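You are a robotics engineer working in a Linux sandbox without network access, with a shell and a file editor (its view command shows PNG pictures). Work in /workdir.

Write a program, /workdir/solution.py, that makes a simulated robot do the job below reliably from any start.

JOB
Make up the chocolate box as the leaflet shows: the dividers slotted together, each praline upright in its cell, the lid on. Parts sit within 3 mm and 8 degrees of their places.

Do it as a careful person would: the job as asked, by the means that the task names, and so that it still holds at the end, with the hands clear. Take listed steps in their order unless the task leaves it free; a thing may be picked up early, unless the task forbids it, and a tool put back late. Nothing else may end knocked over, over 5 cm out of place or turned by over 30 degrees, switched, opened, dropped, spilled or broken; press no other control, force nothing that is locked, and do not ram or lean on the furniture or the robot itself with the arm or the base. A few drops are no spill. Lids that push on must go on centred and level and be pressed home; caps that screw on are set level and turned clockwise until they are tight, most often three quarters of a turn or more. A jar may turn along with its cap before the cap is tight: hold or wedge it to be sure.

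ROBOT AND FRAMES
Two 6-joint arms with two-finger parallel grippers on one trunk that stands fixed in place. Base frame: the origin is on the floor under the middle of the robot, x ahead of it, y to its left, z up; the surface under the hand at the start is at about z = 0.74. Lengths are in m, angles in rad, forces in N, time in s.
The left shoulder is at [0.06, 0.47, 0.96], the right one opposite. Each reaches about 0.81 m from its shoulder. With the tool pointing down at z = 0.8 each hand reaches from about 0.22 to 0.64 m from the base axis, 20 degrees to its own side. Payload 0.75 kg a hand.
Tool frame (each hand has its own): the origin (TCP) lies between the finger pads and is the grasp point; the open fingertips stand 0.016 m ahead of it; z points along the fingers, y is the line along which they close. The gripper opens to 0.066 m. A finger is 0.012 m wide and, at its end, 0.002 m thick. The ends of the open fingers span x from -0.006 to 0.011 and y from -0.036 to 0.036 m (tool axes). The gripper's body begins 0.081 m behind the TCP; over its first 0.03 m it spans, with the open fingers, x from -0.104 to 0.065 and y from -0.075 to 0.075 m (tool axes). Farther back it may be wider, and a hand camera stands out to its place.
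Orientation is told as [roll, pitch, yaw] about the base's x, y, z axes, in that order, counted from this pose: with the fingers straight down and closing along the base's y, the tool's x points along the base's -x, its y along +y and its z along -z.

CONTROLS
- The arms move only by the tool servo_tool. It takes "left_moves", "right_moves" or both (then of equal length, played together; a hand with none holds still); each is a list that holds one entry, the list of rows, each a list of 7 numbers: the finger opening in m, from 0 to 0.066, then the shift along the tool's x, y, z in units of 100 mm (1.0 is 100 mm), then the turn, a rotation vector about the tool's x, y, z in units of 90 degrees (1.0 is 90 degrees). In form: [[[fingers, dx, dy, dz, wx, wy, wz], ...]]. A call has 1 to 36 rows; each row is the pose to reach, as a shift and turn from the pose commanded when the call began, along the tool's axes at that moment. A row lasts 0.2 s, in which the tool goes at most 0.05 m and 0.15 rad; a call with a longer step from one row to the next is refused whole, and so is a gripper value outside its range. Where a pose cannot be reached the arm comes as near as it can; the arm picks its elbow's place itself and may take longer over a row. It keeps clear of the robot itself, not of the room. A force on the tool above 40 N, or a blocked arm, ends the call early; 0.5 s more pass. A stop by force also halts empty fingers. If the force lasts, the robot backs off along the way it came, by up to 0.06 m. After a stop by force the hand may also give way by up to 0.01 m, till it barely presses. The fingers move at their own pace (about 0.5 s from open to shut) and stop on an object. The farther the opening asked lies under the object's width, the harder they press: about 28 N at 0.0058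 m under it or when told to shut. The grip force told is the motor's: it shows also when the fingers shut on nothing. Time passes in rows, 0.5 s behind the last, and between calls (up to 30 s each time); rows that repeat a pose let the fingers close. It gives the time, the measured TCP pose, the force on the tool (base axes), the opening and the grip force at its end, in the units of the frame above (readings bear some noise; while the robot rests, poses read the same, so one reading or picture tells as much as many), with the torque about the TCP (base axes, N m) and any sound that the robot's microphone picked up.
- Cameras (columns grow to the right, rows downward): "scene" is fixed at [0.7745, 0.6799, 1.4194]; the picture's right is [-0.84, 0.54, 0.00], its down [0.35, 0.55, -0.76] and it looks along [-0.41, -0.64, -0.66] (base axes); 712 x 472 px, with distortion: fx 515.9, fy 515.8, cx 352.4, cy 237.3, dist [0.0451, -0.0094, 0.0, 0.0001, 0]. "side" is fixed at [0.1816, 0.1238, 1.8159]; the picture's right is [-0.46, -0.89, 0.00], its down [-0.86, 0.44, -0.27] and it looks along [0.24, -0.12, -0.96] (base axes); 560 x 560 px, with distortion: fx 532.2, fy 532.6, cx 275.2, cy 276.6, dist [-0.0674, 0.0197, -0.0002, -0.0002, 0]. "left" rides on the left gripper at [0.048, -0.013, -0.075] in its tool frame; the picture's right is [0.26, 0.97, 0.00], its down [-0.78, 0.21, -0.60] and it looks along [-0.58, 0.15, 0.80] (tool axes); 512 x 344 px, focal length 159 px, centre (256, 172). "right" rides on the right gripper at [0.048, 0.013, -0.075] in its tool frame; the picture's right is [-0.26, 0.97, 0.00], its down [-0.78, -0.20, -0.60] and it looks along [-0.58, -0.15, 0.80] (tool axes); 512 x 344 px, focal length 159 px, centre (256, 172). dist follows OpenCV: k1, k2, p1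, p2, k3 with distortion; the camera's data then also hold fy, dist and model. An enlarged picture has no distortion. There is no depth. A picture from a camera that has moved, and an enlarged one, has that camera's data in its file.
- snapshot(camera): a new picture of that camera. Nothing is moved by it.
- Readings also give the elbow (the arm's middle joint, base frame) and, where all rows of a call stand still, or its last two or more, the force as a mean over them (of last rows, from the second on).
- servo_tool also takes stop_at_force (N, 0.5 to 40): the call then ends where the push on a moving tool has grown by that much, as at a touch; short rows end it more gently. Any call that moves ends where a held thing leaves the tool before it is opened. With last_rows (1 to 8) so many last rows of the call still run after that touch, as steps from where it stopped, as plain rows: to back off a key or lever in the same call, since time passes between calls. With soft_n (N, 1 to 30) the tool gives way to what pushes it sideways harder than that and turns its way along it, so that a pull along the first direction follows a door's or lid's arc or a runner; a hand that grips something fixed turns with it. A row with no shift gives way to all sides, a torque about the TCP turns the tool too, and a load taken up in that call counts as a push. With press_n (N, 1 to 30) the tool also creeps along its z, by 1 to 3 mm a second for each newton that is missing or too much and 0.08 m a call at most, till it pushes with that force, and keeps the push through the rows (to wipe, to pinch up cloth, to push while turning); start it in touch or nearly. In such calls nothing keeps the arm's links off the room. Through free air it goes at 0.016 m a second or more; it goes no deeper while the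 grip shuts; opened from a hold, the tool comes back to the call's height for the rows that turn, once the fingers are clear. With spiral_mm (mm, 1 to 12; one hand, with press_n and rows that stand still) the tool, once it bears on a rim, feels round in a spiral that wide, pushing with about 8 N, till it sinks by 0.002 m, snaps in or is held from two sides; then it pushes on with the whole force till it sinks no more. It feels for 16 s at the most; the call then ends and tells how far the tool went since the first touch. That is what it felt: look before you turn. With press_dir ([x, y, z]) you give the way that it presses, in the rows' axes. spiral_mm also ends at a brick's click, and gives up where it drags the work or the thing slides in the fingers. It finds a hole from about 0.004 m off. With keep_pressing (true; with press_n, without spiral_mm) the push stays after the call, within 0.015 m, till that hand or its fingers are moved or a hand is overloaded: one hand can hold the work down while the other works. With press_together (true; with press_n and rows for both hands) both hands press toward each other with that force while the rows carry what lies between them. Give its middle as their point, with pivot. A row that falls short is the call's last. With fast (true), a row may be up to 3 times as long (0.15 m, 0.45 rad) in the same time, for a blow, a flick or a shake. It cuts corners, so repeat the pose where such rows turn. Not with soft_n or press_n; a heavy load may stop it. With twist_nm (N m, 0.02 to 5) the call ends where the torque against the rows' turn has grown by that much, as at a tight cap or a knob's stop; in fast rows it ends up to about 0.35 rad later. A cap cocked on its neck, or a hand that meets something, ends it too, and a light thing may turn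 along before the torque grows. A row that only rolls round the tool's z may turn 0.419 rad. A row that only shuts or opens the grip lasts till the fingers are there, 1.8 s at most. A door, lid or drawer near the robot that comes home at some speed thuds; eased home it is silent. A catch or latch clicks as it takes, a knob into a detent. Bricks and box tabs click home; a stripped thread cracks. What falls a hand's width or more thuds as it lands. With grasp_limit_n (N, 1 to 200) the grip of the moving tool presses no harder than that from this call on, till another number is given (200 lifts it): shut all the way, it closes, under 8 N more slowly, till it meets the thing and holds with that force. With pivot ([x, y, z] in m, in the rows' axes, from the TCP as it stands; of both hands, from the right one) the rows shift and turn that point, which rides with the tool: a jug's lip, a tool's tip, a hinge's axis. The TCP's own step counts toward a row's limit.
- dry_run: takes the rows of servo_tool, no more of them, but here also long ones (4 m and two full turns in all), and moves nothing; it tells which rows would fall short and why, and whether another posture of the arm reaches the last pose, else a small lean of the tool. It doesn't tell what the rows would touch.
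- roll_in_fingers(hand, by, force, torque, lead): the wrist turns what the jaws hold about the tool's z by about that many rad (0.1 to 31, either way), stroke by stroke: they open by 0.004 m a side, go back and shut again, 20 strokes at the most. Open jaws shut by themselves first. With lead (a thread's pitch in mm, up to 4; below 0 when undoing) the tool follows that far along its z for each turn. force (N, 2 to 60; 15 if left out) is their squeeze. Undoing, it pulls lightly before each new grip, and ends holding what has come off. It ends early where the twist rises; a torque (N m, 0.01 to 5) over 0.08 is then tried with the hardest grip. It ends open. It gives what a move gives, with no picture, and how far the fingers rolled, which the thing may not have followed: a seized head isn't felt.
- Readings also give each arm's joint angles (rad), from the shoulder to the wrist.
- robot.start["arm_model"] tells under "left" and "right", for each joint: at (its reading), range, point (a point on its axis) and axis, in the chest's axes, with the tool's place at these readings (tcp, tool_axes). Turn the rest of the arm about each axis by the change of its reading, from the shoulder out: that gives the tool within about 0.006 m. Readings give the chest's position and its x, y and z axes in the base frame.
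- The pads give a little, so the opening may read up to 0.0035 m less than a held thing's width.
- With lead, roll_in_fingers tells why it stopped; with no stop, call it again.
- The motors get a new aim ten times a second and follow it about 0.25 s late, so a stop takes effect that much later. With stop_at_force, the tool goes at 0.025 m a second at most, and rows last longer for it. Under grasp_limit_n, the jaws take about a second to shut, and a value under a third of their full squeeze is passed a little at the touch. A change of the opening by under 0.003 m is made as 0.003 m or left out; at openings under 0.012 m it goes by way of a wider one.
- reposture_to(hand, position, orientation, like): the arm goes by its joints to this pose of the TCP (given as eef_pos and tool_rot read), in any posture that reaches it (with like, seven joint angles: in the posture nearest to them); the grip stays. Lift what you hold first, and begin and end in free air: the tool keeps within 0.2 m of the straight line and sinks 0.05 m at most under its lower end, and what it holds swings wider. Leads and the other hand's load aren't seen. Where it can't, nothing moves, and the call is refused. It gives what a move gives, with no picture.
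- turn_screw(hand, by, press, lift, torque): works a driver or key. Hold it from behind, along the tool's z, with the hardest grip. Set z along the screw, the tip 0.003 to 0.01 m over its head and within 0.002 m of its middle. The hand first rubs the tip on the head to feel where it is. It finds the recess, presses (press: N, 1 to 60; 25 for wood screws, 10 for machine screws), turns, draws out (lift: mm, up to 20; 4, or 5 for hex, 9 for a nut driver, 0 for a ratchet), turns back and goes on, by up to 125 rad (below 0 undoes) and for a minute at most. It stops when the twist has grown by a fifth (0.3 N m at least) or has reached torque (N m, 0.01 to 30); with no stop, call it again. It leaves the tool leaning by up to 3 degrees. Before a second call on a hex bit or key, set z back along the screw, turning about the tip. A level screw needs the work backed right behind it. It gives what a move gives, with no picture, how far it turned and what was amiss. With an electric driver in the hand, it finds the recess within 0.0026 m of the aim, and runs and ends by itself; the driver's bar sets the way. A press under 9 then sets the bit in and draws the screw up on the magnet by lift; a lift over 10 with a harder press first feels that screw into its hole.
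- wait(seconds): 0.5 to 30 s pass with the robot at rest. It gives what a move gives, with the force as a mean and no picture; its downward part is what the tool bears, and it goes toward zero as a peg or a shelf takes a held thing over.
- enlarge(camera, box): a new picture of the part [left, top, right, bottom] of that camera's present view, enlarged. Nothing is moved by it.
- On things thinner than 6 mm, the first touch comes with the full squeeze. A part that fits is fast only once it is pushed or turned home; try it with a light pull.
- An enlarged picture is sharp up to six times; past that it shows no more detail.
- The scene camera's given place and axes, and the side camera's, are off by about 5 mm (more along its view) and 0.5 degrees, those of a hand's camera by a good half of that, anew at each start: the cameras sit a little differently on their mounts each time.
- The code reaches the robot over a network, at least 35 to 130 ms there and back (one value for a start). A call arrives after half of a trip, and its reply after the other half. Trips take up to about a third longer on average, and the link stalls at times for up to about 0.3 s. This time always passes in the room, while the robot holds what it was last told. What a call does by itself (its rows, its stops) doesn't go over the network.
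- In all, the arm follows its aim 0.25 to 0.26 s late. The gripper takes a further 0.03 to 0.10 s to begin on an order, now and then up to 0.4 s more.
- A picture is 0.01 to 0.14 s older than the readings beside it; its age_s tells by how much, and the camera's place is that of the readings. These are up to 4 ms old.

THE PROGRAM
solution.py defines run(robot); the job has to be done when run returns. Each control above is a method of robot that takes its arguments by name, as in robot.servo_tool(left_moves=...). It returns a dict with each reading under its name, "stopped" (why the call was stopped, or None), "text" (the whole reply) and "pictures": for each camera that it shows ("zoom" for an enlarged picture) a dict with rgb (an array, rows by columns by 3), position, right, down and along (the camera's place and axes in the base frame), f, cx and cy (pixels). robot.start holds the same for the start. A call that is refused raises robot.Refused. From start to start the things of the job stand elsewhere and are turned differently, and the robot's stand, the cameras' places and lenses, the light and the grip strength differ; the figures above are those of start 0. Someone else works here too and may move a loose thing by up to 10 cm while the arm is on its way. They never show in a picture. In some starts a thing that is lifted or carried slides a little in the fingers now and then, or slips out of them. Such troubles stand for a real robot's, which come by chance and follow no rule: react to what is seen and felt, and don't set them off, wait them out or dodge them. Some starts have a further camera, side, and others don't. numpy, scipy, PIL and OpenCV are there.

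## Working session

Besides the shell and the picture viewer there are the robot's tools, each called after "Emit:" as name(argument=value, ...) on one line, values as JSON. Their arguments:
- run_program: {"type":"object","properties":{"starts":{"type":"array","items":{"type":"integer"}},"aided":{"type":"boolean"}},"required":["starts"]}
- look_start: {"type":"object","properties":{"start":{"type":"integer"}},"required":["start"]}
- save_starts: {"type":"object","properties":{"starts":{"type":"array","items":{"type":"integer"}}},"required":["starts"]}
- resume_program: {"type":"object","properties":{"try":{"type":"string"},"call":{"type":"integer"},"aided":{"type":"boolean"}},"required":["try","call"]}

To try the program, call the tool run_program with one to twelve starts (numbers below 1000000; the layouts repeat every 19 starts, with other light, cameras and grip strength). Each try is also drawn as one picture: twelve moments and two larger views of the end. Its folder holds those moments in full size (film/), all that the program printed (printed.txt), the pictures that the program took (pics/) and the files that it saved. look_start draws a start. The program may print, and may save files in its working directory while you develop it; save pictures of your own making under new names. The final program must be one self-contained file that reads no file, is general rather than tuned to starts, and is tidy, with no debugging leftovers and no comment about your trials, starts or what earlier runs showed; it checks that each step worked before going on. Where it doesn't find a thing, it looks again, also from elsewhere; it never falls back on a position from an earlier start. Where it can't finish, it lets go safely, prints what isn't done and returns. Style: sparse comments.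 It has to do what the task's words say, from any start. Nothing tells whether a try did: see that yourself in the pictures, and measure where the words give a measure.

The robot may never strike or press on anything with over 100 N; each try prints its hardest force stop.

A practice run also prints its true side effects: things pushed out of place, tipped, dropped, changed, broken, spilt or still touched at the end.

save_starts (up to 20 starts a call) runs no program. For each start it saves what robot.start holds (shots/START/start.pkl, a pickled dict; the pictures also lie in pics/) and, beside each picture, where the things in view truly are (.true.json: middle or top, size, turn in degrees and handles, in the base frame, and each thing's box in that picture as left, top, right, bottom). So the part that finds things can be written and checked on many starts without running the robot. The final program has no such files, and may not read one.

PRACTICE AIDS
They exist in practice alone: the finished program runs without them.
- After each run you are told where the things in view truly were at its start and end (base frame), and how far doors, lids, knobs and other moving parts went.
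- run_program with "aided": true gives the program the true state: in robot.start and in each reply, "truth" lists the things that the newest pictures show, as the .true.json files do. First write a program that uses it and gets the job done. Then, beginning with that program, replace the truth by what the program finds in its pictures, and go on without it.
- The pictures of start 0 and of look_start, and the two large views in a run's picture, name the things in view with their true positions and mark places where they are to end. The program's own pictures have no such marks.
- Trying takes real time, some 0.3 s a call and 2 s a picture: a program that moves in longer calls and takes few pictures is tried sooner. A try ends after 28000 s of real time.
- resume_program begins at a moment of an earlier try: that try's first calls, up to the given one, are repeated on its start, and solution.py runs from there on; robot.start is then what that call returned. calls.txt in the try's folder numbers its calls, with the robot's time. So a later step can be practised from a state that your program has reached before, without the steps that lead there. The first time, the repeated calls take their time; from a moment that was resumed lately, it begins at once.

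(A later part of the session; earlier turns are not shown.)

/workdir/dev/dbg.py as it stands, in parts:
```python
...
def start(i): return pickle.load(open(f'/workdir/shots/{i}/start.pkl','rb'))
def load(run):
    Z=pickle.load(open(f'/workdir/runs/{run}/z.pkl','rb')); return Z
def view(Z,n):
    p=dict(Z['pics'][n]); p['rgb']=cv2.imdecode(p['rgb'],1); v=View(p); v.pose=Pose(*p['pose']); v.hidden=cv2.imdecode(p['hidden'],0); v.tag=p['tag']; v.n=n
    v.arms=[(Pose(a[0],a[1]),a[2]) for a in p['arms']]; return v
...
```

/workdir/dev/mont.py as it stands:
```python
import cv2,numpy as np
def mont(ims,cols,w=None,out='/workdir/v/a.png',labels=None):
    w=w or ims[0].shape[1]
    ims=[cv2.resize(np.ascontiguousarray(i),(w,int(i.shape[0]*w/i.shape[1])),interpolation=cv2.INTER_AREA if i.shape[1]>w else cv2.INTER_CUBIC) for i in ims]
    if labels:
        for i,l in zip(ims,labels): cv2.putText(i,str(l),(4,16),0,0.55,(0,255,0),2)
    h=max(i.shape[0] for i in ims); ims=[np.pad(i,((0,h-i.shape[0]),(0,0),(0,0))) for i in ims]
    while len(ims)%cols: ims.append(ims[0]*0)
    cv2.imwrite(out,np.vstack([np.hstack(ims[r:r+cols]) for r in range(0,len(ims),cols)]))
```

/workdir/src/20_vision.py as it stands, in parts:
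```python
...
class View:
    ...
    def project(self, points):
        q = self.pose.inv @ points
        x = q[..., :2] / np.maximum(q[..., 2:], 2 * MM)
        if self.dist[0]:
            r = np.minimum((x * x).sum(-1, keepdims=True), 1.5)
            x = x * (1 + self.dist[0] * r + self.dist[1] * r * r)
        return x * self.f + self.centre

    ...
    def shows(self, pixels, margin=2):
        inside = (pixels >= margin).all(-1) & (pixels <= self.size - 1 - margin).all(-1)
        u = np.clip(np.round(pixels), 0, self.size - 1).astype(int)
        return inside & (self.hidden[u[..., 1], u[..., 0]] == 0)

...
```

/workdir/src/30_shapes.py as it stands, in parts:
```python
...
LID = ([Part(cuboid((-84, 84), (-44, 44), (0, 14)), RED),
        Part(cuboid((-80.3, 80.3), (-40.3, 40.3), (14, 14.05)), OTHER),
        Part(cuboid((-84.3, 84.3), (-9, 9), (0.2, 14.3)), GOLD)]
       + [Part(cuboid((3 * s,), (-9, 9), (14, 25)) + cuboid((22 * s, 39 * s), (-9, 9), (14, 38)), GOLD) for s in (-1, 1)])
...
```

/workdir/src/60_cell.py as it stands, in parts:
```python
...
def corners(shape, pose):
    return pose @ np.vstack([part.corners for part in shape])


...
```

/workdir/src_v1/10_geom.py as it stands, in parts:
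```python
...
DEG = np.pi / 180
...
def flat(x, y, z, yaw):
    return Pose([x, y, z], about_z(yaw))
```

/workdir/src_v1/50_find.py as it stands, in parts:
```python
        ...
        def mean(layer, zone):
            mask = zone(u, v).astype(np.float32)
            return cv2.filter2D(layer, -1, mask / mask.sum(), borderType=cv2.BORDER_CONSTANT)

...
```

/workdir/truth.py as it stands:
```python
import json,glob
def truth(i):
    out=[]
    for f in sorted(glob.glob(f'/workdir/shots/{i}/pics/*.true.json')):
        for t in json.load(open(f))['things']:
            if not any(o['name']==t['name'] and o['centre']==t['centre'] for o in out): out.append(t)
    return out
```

```bash
cd /workdir && cat dev/truth.py; ls shots; python3 - <<'E'
import json,glob
f=sorted(glob.glob('/workdir/shots/0/pics/*scene*.true.json')+glob.glob('/workdir/shots/1/pics/*scene*.true.json'))[0]
d=json.load(open(f))
for t in (d if isinstance(d,list) else d.get('things',d)): print(str(t)[:300])
E
```

```text
0
1
10
11
12
13
14
15
16
17
18
2
3
4
5
6
7
8
9
{'name': 'chocolate box', 'centre': [0.457, 0.015, 0.755], 'size': [0.163, 0.083, 0.03], 'yaw': -112.0, 'tilt': 0, 'foot_top_z': [0.74, 0.77], 'box': [281, 210, 336, 283]}
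{'name': 'long divider', 'centre': [0.558, 0.288, 0.756], 'size': [0.157, 0.002, 0.021], 'yaw': -102.0, 'tilt': 0, 'foot_top_z': [0.746, 0.767], 'box': [319, 328, 356, 422]}
{'name': 'short divider', 'centre': [0.506, 0.38, 0.756], 'size': [0.077, 0.002, 0.021], 'yaw': -102.0, 'tilt': 0, 'foot_top_z': [0.746, 0.767], 'box': [390, 376, 415, 430]}
{'name': 'short divider', 'centre': [0.481, 0.263, 0.756], 'size': [0.077, 0.002, 0.021], 'yaw': -102.0, 'tilt': 0, 'foot_top_z': [0.746, 0.767], 'box': [360, 315, 381, 360]}
{'name': 'short divider', 'centre': [0.416, 0.267, 0.756], 'size': [0.077, 0.002, 0.021], 'yaw': -102.0, 'tilt': 0, 'foot_top_z': [0.746, 0.767], 'box': [394, 301, 417, 344]}
{'name': 'red praline', 'centre': [0.374, -0.179, 0.756], 'size': [0.026, 0.026, 0.021], 'yaw': -118.0, 'tilt': 0, 'foot_top_z': [0.746, 0.767], 'box': [291, 175, 303, 187]}
{'name': 'gold praline', 'centre': [0.29, -0.15, 0.753], 'size': [0.026, 0.026, 0.02], 'yaw': -178.0, 'tilt': 25, 'foot_top_z': [0.738, 0.769], 'box': [331, 170, 343, 183]}
{'name': 'blue praline', 'centre': [0.31, -0.216, 0.757], 'size': [0.026, 0.026, 0.023], 'yaw': -153.0, 'tilt': 0, 'foot_top_z': [0.746, 0.769], 'box': [308, 159, 320, 171]}
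{'name': 'white praline', 'centre': [0.507, -0.338, 0.756], 'size': [0.026, 0.026, 0.021], 'yaw': 77.0, 'tilt': 0, 'foot_top_z': [0.746, 0.767], 'box': [206, 160, 219, 172]}
{'name': 'blue praline', 'centre': [0.583, -0.22, 0.757], 'size': [0.026, 0.026, 0.023], 'yaw': -34.0, 'tilt': 0, 'foot_top_z': [0.746, 0.769], 'box': [192, 197, 206, 209]}
{'name': 'white praline', 'centre': [0.521, -0.279, 0.756], 'size': [0.026, 0.026, 0.021], 'yaw': 93.0, 'tilt': 0, 'foot_top_z': [0.746, 0.767], 'box': [211, 174, 223, 187]}
{'name': 'gold praline', 'centre': [0.326, -0.328, 0.756], 'size': [0.026, 0.026, 0.02], 'yaw': 179.0, 'tilt': 0, 'foot_top_z': [0.746, 0.766], 'box': [280, 139, 291, 151]}
{'name': 'red praline', 'centre': [0.418, -0.289, 0.756], 'size': [0.026, 0.026, 0.021], 'yaw': 136.0, 'tilt': 0, 'foot_top_z': [0.746, 0.767], 'box': [252, 158, 264, 170]}
{'name': 'chocolate box lid', 'centre': [0.354, 0.351, 0.765], 'size': [0.168, 0.088, 0.038], 'yaw': -102.0, 'tilt': 0, 'foot_top_z': [0.746, 0.784], 'box': [419, 294, 527, 399]}
{'name': 'chocolate box parts board', 'centre': [0.456, -0.265, 0.743], 'size': [0.28, 0.3, 0.006], 'yaw': -77.0, 'tilt': 0, 'foot_top_z': [0.74, 0.746], 'box': [154, 131, 332, 239]}
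{'name': 'chocolate box parts board', 'centre': [0.45, 0.331, 0.746], 'size': [0.28, 0.3, 0.012], 'yaw': -102.0, 'tilt': 0, 'foot_top_z': [0.74, 0.752], 'box': [292, 277, 554, 479]}cat: dev/truth.py: No such file or directory
```

```bash
cd /workdir && cat runs/016_start19/log.txt | grep -v "trim\|cal\|misfit" | tail -75 | cut -c1-170; ls runs/016_start19; tail -3 runs/016_start19/calls.txt
```

```text
PACK 2 [ 20.  -20.   14.2] 2.2 [array([-59.,  10.]), array([-45.,  10.])] -0.002
take 128 [-0.69 -0.33  1.85] 2 0.92 0.88
  gripped 2 24.7 [ 2.41  0.11 17.76] 5.0
  carried 24.7
  box 129 <[312.   32.6 740.8] [ 0.2  0.2 89. ]> 0.91 220
  in hand 130 [ 2.41  0.   17.76] [ 3.75 -0.48 18.11] 2 0.96
  release 3.7 [-0.08  0.43  4.68] [ 1.9  3.2 -1.8]
  opened 27.6 [0.02 0.33 4.68]
  box 131 <[312.1  32.2 740.6] [ 0.2  0.2 89. ]> 0.9 279
  LANDED 132 [ 0.79 -0.59  0.05] 0.74
PACK 3 [-20.  -20.   14.2] 2.9 [array([-44.,   0.]), array([-90.,   0.])] 0.002
take 133 [-0.53 -0.11  2.  ] 3 0.79 0.57
  gripped 3 24.0 [ 3.37 -0.8  13.95] 5.3
  carried 24.0
  box 134 <[312.4  32.8 740.7] [ 0.2 -0.1 89.1]> 0.94 261
  in hand 135 [ 3.37 -0.   13.95] [ 2.69 -0.24 15.44] 1 0.6
  release 4.1 [ 0.26 -0.19  4.86] [ 3.5  8.7 -1.1]
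  opened 27.1 [ 0.27 -0.29  4.86]
  box 136 <[312.3  32.7 740.9] [ 0.3 -0.1 89.1]> 0.96 328
  LANDED 137 [-0.08 -0.44  0.11] 0.38
PACK 4 [-60.  -20.   14.2] 3.6 [array([-74.,  10.]), array([-135.,   10.])] 0.0
take 138 [-0.32 -0.13  0.8 ] 1 0.78 0.88
  gripped 4 24.7 [ 2.84  0.24 16.  ] 5.0
  carried 24.7
  box 139 <[312.2  32.8 740.8] [ 0.3 -0.1 89.1]> 0.98 176
  in hand 140 [ 2.84  0.   16.  ] [ 2.65  0.27 16.32] 1 0.84
  release 4.5 [-0.56  0.05  4.65] [-1.4 -2.2  3.4]
  opened 27.8 [-0.76  0.15  4.55]
  box 141 <[312.   30.9 741. ] [ 0.2 -0.1 88.8]> 0.95 226
  LANDED 142 [-1.47 -0.13  0.35] 0.83
PACK 3 [60.  20.  14.2] 4.4 [array([-59.,  20.]), array([-345.,   20.])] -0.002
take 143 [-0.37  0.1   0.05] 0 0.79 0.78
  gripped 3 24.7 [ 0.94  0.47 14.99] 4.0
  carried 24.7
  box 144 <[312.4  30.5 740.7] [ 0.  -0.  88.8]> 0.92 167
  in hand 145 [ 0.94  0.   14.99] [ 1.1  -0.68 13.92] 1 0.77
  release 11.2 [-0.53  0.09 12.15] [0.4 1.2 3.4]
  opened 27.6 [-0.43 -0.02 12.16]
  box 146 <[311.9  30.4 740.8] [ 0.1 -0.1 88.8]> 0.93 189
  LANDED 147 [ 0.8  -0.17  0.54] 0.5
PACK 4 [20.  20.  14.2] 3.6 [array([-74.,   5.]), array([-90.,   5.])] 0.002
take 148 [-0.43  0.07  1.1 ] 5 0.64 0.85
  gripped 4 24.5 [ 3.13  0.88 14.55] 5.0
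  carried 24.5
  box 149 <[312.3  30.6 740.5] [-0.2  0.1 88.8]> 0.95 285
  in hand 150 [ 3.13  0.   14.55] [ 2.86 -0.15 15.43] 1 0.81
  release 4.7 [-0.49  1.35  6.14] [-1.5 -2.4 -0.7]
  opened 27.4 [0.26 1.27 6.14]
  box 151 <[311.7  30.6 741. ] [-0.  -0.1 88.8]> 0.97 330
  LANDED 152 [-0.56  1.28  0.23] 0.79
stand_up 24 [105. -10.  15.  30.] [ 456. -212.  746.]
take 153 [-0.41  0.1   1.52] 24 0.98 0.92
  gripped 2 24.5 [ 2.91 -0.14 12.9 ] 2.8
  carried 24.5
examine [154, 155] [ 456. -212.  757.] 2 [ 454.06 -213.25  757.35] 4 0.87 0.69
PACK 2 [-20.   20.   14.2] 2.1 [array([-59.,   0.]), array([-90.,   0.])] 0.0
take 156 [-0.44  0.1  -0.04] 1 0.87 0.75
  gripped 2 24.2 [ 2.77  1.15 14.68] 2.6
  carried 24.2
  box 157 <[312.1  31.2 740.7] [ 0.1 -0.3 88.8]> 0.94 281
  in hand 158 [ 2.77  0.   14.68] [ 2.95  0.25 13.82] 3 0.87
  release 5.8 [-0.52  0.21  5.72] [-4.5 -8.4  2.3]
  opened 27.4 [-0.63  0.32  5.72]
  box 159 <[312.1  31.1 740.9] [ 0.1 -0.2 88.8]> 0.94 347
  LANDED 160 [-1.08  0.15  0.21] 0.8
PACK 1 [-60.   20.   14.2] 3.2 [array([-44.,   0.]), array([-45.,   0.])] -0.002
take 161 [-0.25  0.09 -0.27] 4 0.83 0.8
  gripped 1 24.2 [ 2.13 -0.66 15.07] 5.2
  carried 24.2
  box 162 <[312.   30.9 740.4] [ 0.  -0.1 88.8]> 0.96 194
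  in hand 163 [ 2.13 -0.   15.07] [ 2.38 -0.42 15.14] 4 0.79
  release 8.6 [-0.22  0.48  8.7 ] [-4.2 -8.4  3. ]
  opened 26.4 [-0.45  1.12  8.5 ]
  box 164 <[310.9  29.3 740.7] [ 0.1 -0.2 88.7]> 0.96 263
  LANDED 165 [-0.91  0.66  0.16] 0.72
calls.txt
film
film.png
log.txt
pics
printed.txt
solution.py
z.pkl
579 712.8 s enlarge
580 713.7 s servo_tool
581 718.0 s servo_tool
```

```bash
cd /workdir && python3 - <<'E'
import json,glob,math
for i in range(19):
    seen={}
    for f in sorted(glob.glob(f'/workdir/shots/{i}/pics/*.true.json')):
        d=json.load(open(f))
        for t in (d if isinstance(d,list) else d.get('things',d)):
            if t['name'] in('chocolate box lid','chocolate box'): seen[t['name']]=t
    l=seen.get('chocolate box lid'); b=seen.get('chocolate box')
    print(i,l and (l['centre'],l['yaw'],l['tilt'],round(math.hypot(l['centre'][0]-.06,l['centre'][1]-.47),2),round(math.degrees(math.atan2(l['centre'][1]-.47,l['centre'][0]-.06)))),b and (b['centre'][:2],b['yaw']))
E
cat truth.py 2>/dev/null | head -20; ls
```

```text
0 ([0.354, 0.351, 0.765], -102.0, 0, 0.32, -22) ([0.457, 0.015], -112.0)
1 ([0.424, 0.406, 0.765], -96.0, 0, 0.37, -10) ([0.522, 0.037], 97.0)
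2 ([0.312, 0.249, 0.764], 93.0, 4, 0.34, -41) ([0.465, 0.044], -91.0)
3 ([0.36, 0.387, 0.765], -86.0, 0, 0.31, -15) ([0.515, 0.121], 157.0)
4 ([0.363, 0.488, 0.765], -29.0, 0, 0.3, 3) ([0.498, 0.15], 138.0)
5 ([0.374, 0.418, 0.765], -174.0, 0, 0.32, -9) ([0.491, 0.096], -26.0)
6 ([0.399, 0.379, 0.765], 91.0, 0, 0.35, -15) ([0.502, 0.14], -114.0)
7 ([0.323, 0.502, 0.764], 88.0, 4, 0.26, 7) ([0.497, 0.159], -170.0)
8 ([0.364, 0.331, 0.765], 91.0, 0, 0.33, -25) ([0.507, 0.097], -91.0)
9 ([0.338, 0.328, 0.765], -91.0, 0, 0.31, -27) ([0.505, 0.096], 133.0)
10 ([0.359, 0.414, 0.765], 73.0, 0, 0.3, -11) ([0.496, 0.033], 158.0)
11 ([0.303, 0.51, 0.765], 91.0, 0, 0.25, 9) ([0.428, 0.139], -126.0)
12 ([0.354, 0.393, 0.765], -90.0, 0, 0.3, -15) ([0.456, 0.142], 141.0)
13 ([0.383, 0.506, 0.765], 72.0, 0, 0.33, 6) ([0.482, 0.147], 25.0)
14 ([0.411, 0.367, 0.765], 84.0, 0, 0.37, -16) ([0.506, 0.0], 168.0)
15 ([0.35, 0.44, 0.765], -90.0, 0, 0.29, -6) ([0.475, 0.146], -54.0)
16 ([0.382, 0.475, 0.765], -135.0, 0, 0.32, 1) ([0.522, 0.086], 147.0)
17 ([0.373, 0.399, 0.765], 83.0, 0, 0.32, -13) ([0.468, 0.045], -76.0)
18 ([0.34, 0.374, 0.765], -101.0, 0, 0.3, -19) ([0.489, 0.162], 78.0)
import json,glob
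def truth(i):
    out=[]
    for f in sorted(glob.glob(f'/workdir/shots/{i}/pics/*.true.json')):
        for t in json.load(open(f))['things']:
            if not any(o['name']==t['name'] and o['centre']==t['centre'] for o in out): out.append(t)
    return out
build.py
dev
pics
runs
shots
solution.py
src
src_v1
start0
truth.py
v
```

View /workdir/runs/016_start19/film.png

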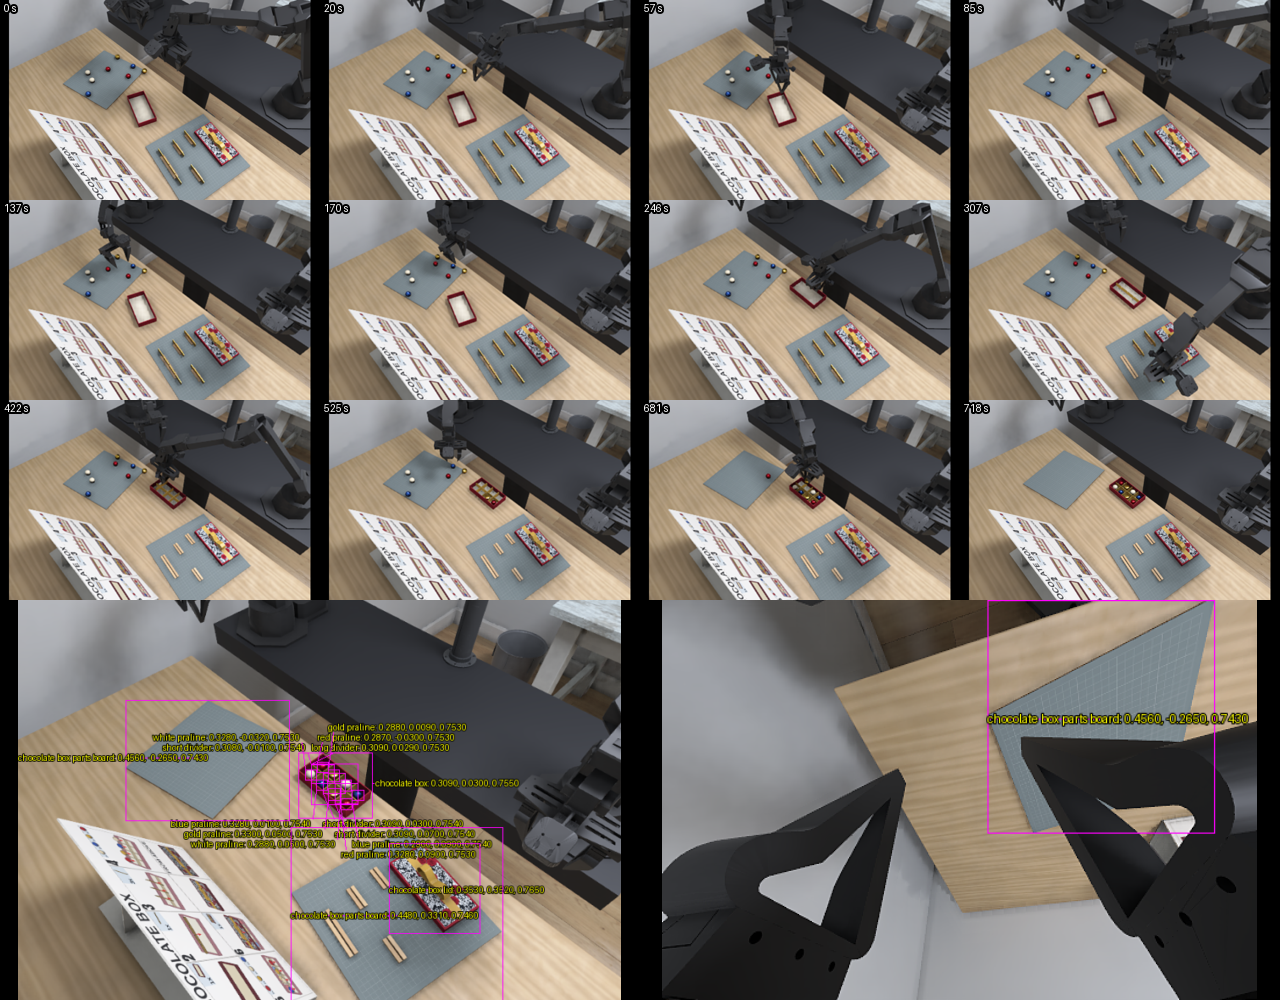

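```bash
cd /workdir && ls runs | head -40; ls v | head -50
```

```text
002_start3
003_start2
004_start11
004_start15
005_start11
006_start15
007_start17
007_start4
007_start9
008_start1
008_start10
008_start3
008_start7
009_start19
009_start21
009_start23
009_start24
009_start25
009_start27
009_start30
009_start31
010_start19
010_start23
010_start25
010_start31
011_start19
011_start23
012_start19
013_start19
013_start23
014_start19
014_start23
015_start19
015_start23
015_start25
015_start31
015_start39
015_start40
016_start19
016_start22
a.png
b.png
scene_a.png
scene_b.png
side_a.png
side_b.png
z1.png
z2.png
```

```bash
cd /workdir/dev && python3 - <<'E'
from dbg import *
Z=load('016_start19')
IM=[];lab=[]
lid=flat(.354,.351,.746,-102*DEG)
for n,p in enumerate(Z['pics']):
    if p['tag'][1]=='left' and p['tag'][0] in('survey',):
        v=view(Z,n); px=v.project(corners(LID,lid))
        if v.shows(px).mean()>.6:
            lo=np.clip(px.min(0)-10,0,None).astype(int); hi=(px.max(0)+10).astype(int)
            im=v.rgb.astype(np.uint8)[lo[1]:hi[1],lo[0]:hi[0],::-1]
            IM.append(cv2.resize(im,(500,400),interpolation=cv2.INTER_CUBIC)); lab.append(n)
import glob
print(glob.glob('/workdir/runs/00*/pics/*zoom*')[:5],len(glob.glob('/workdir/runs/00*/pics/*zoom*')))
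mont(IM[:6],3,w=500,labels=lab[:6])
E
```

```text
['/workdir/runs/009_start23/pics/178_zoom.json', '/workdir/runs/009_start23/pics/066_zoom.json', '/workdir/runs/009_start23/pics/007_zoom.json', '/workdir/runs/009_start23/pics/165_zoom.json', '/workdir/runs/009_start23/pics/070_zoom.json'] 1462
```

View /workdir/v/a.png

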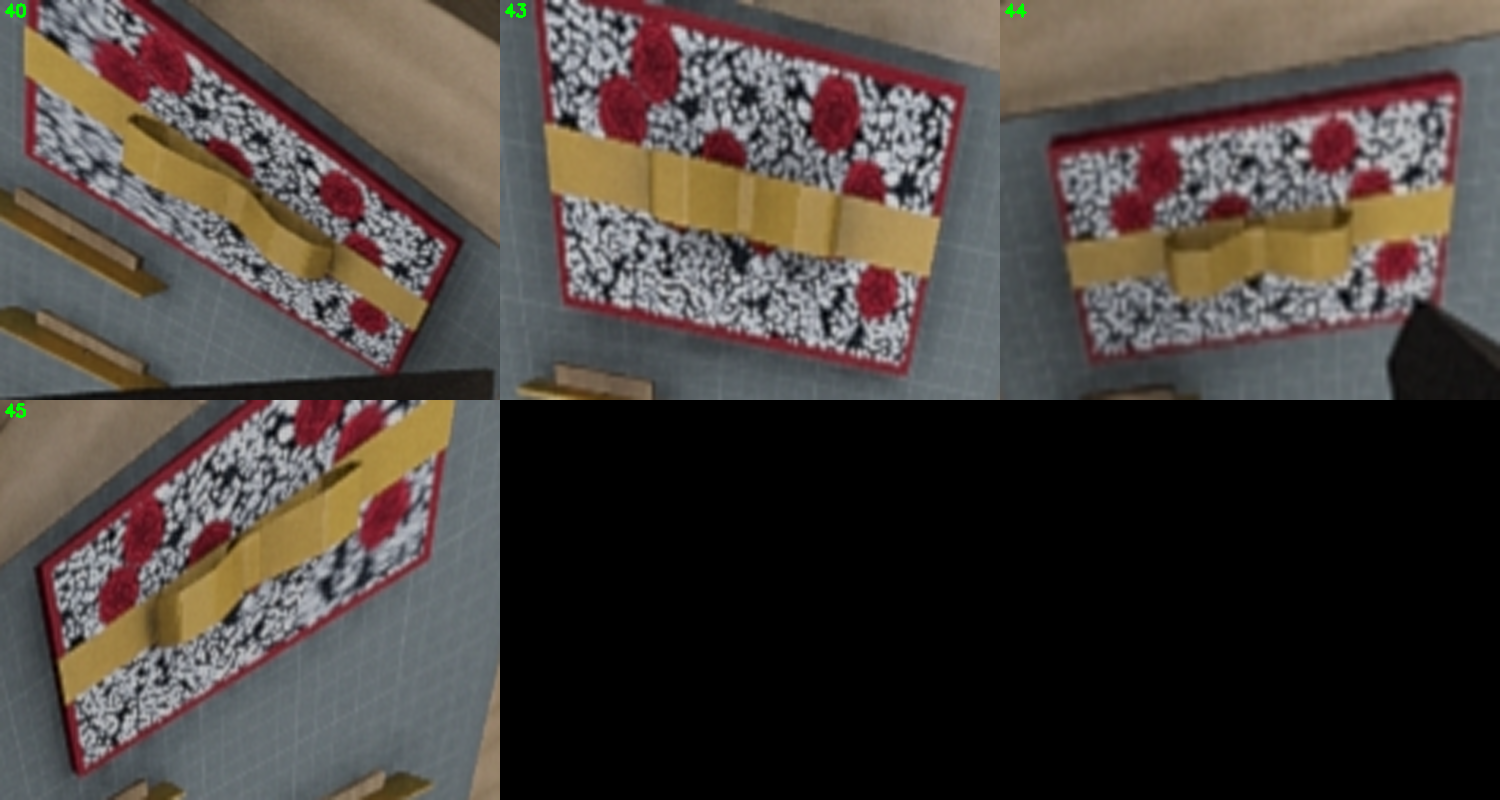

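```bash
cd /workdir/dev && python3 - <<'E'
from dbg import *
S=start(0); IM=[]
for cam in('scene','side'):
    v=View(S['pictures'][cam]); im=np.clip(v.rgb[...,::-1]**.7*5.5,0,255).astype(np.uint8); im=cv2.resize(im,None,fx=1.5,fy=1.5)
    for x,z,c in((.18,.83,(0,0,255)),(.18,.79,(0,255,255)),(.15,.83,(0,255,0))):
        for y in np.arange(-.7,.7,.05):
            p=(v.project(np.array([x,y,z]))+.5)*1.5; cv2.circle(im,tuple(p.astype(int)),2,c,-1)
    IM.append(im)
H=max(i.shape[0] for i in IM)
cv2.imwrite('/workdir/v/a.png',np.hstack([np.pad(i,((0,H-i.shape[0]),(0,0),(0,0))) for i in IM]))
E
```

```text
(no output)
```

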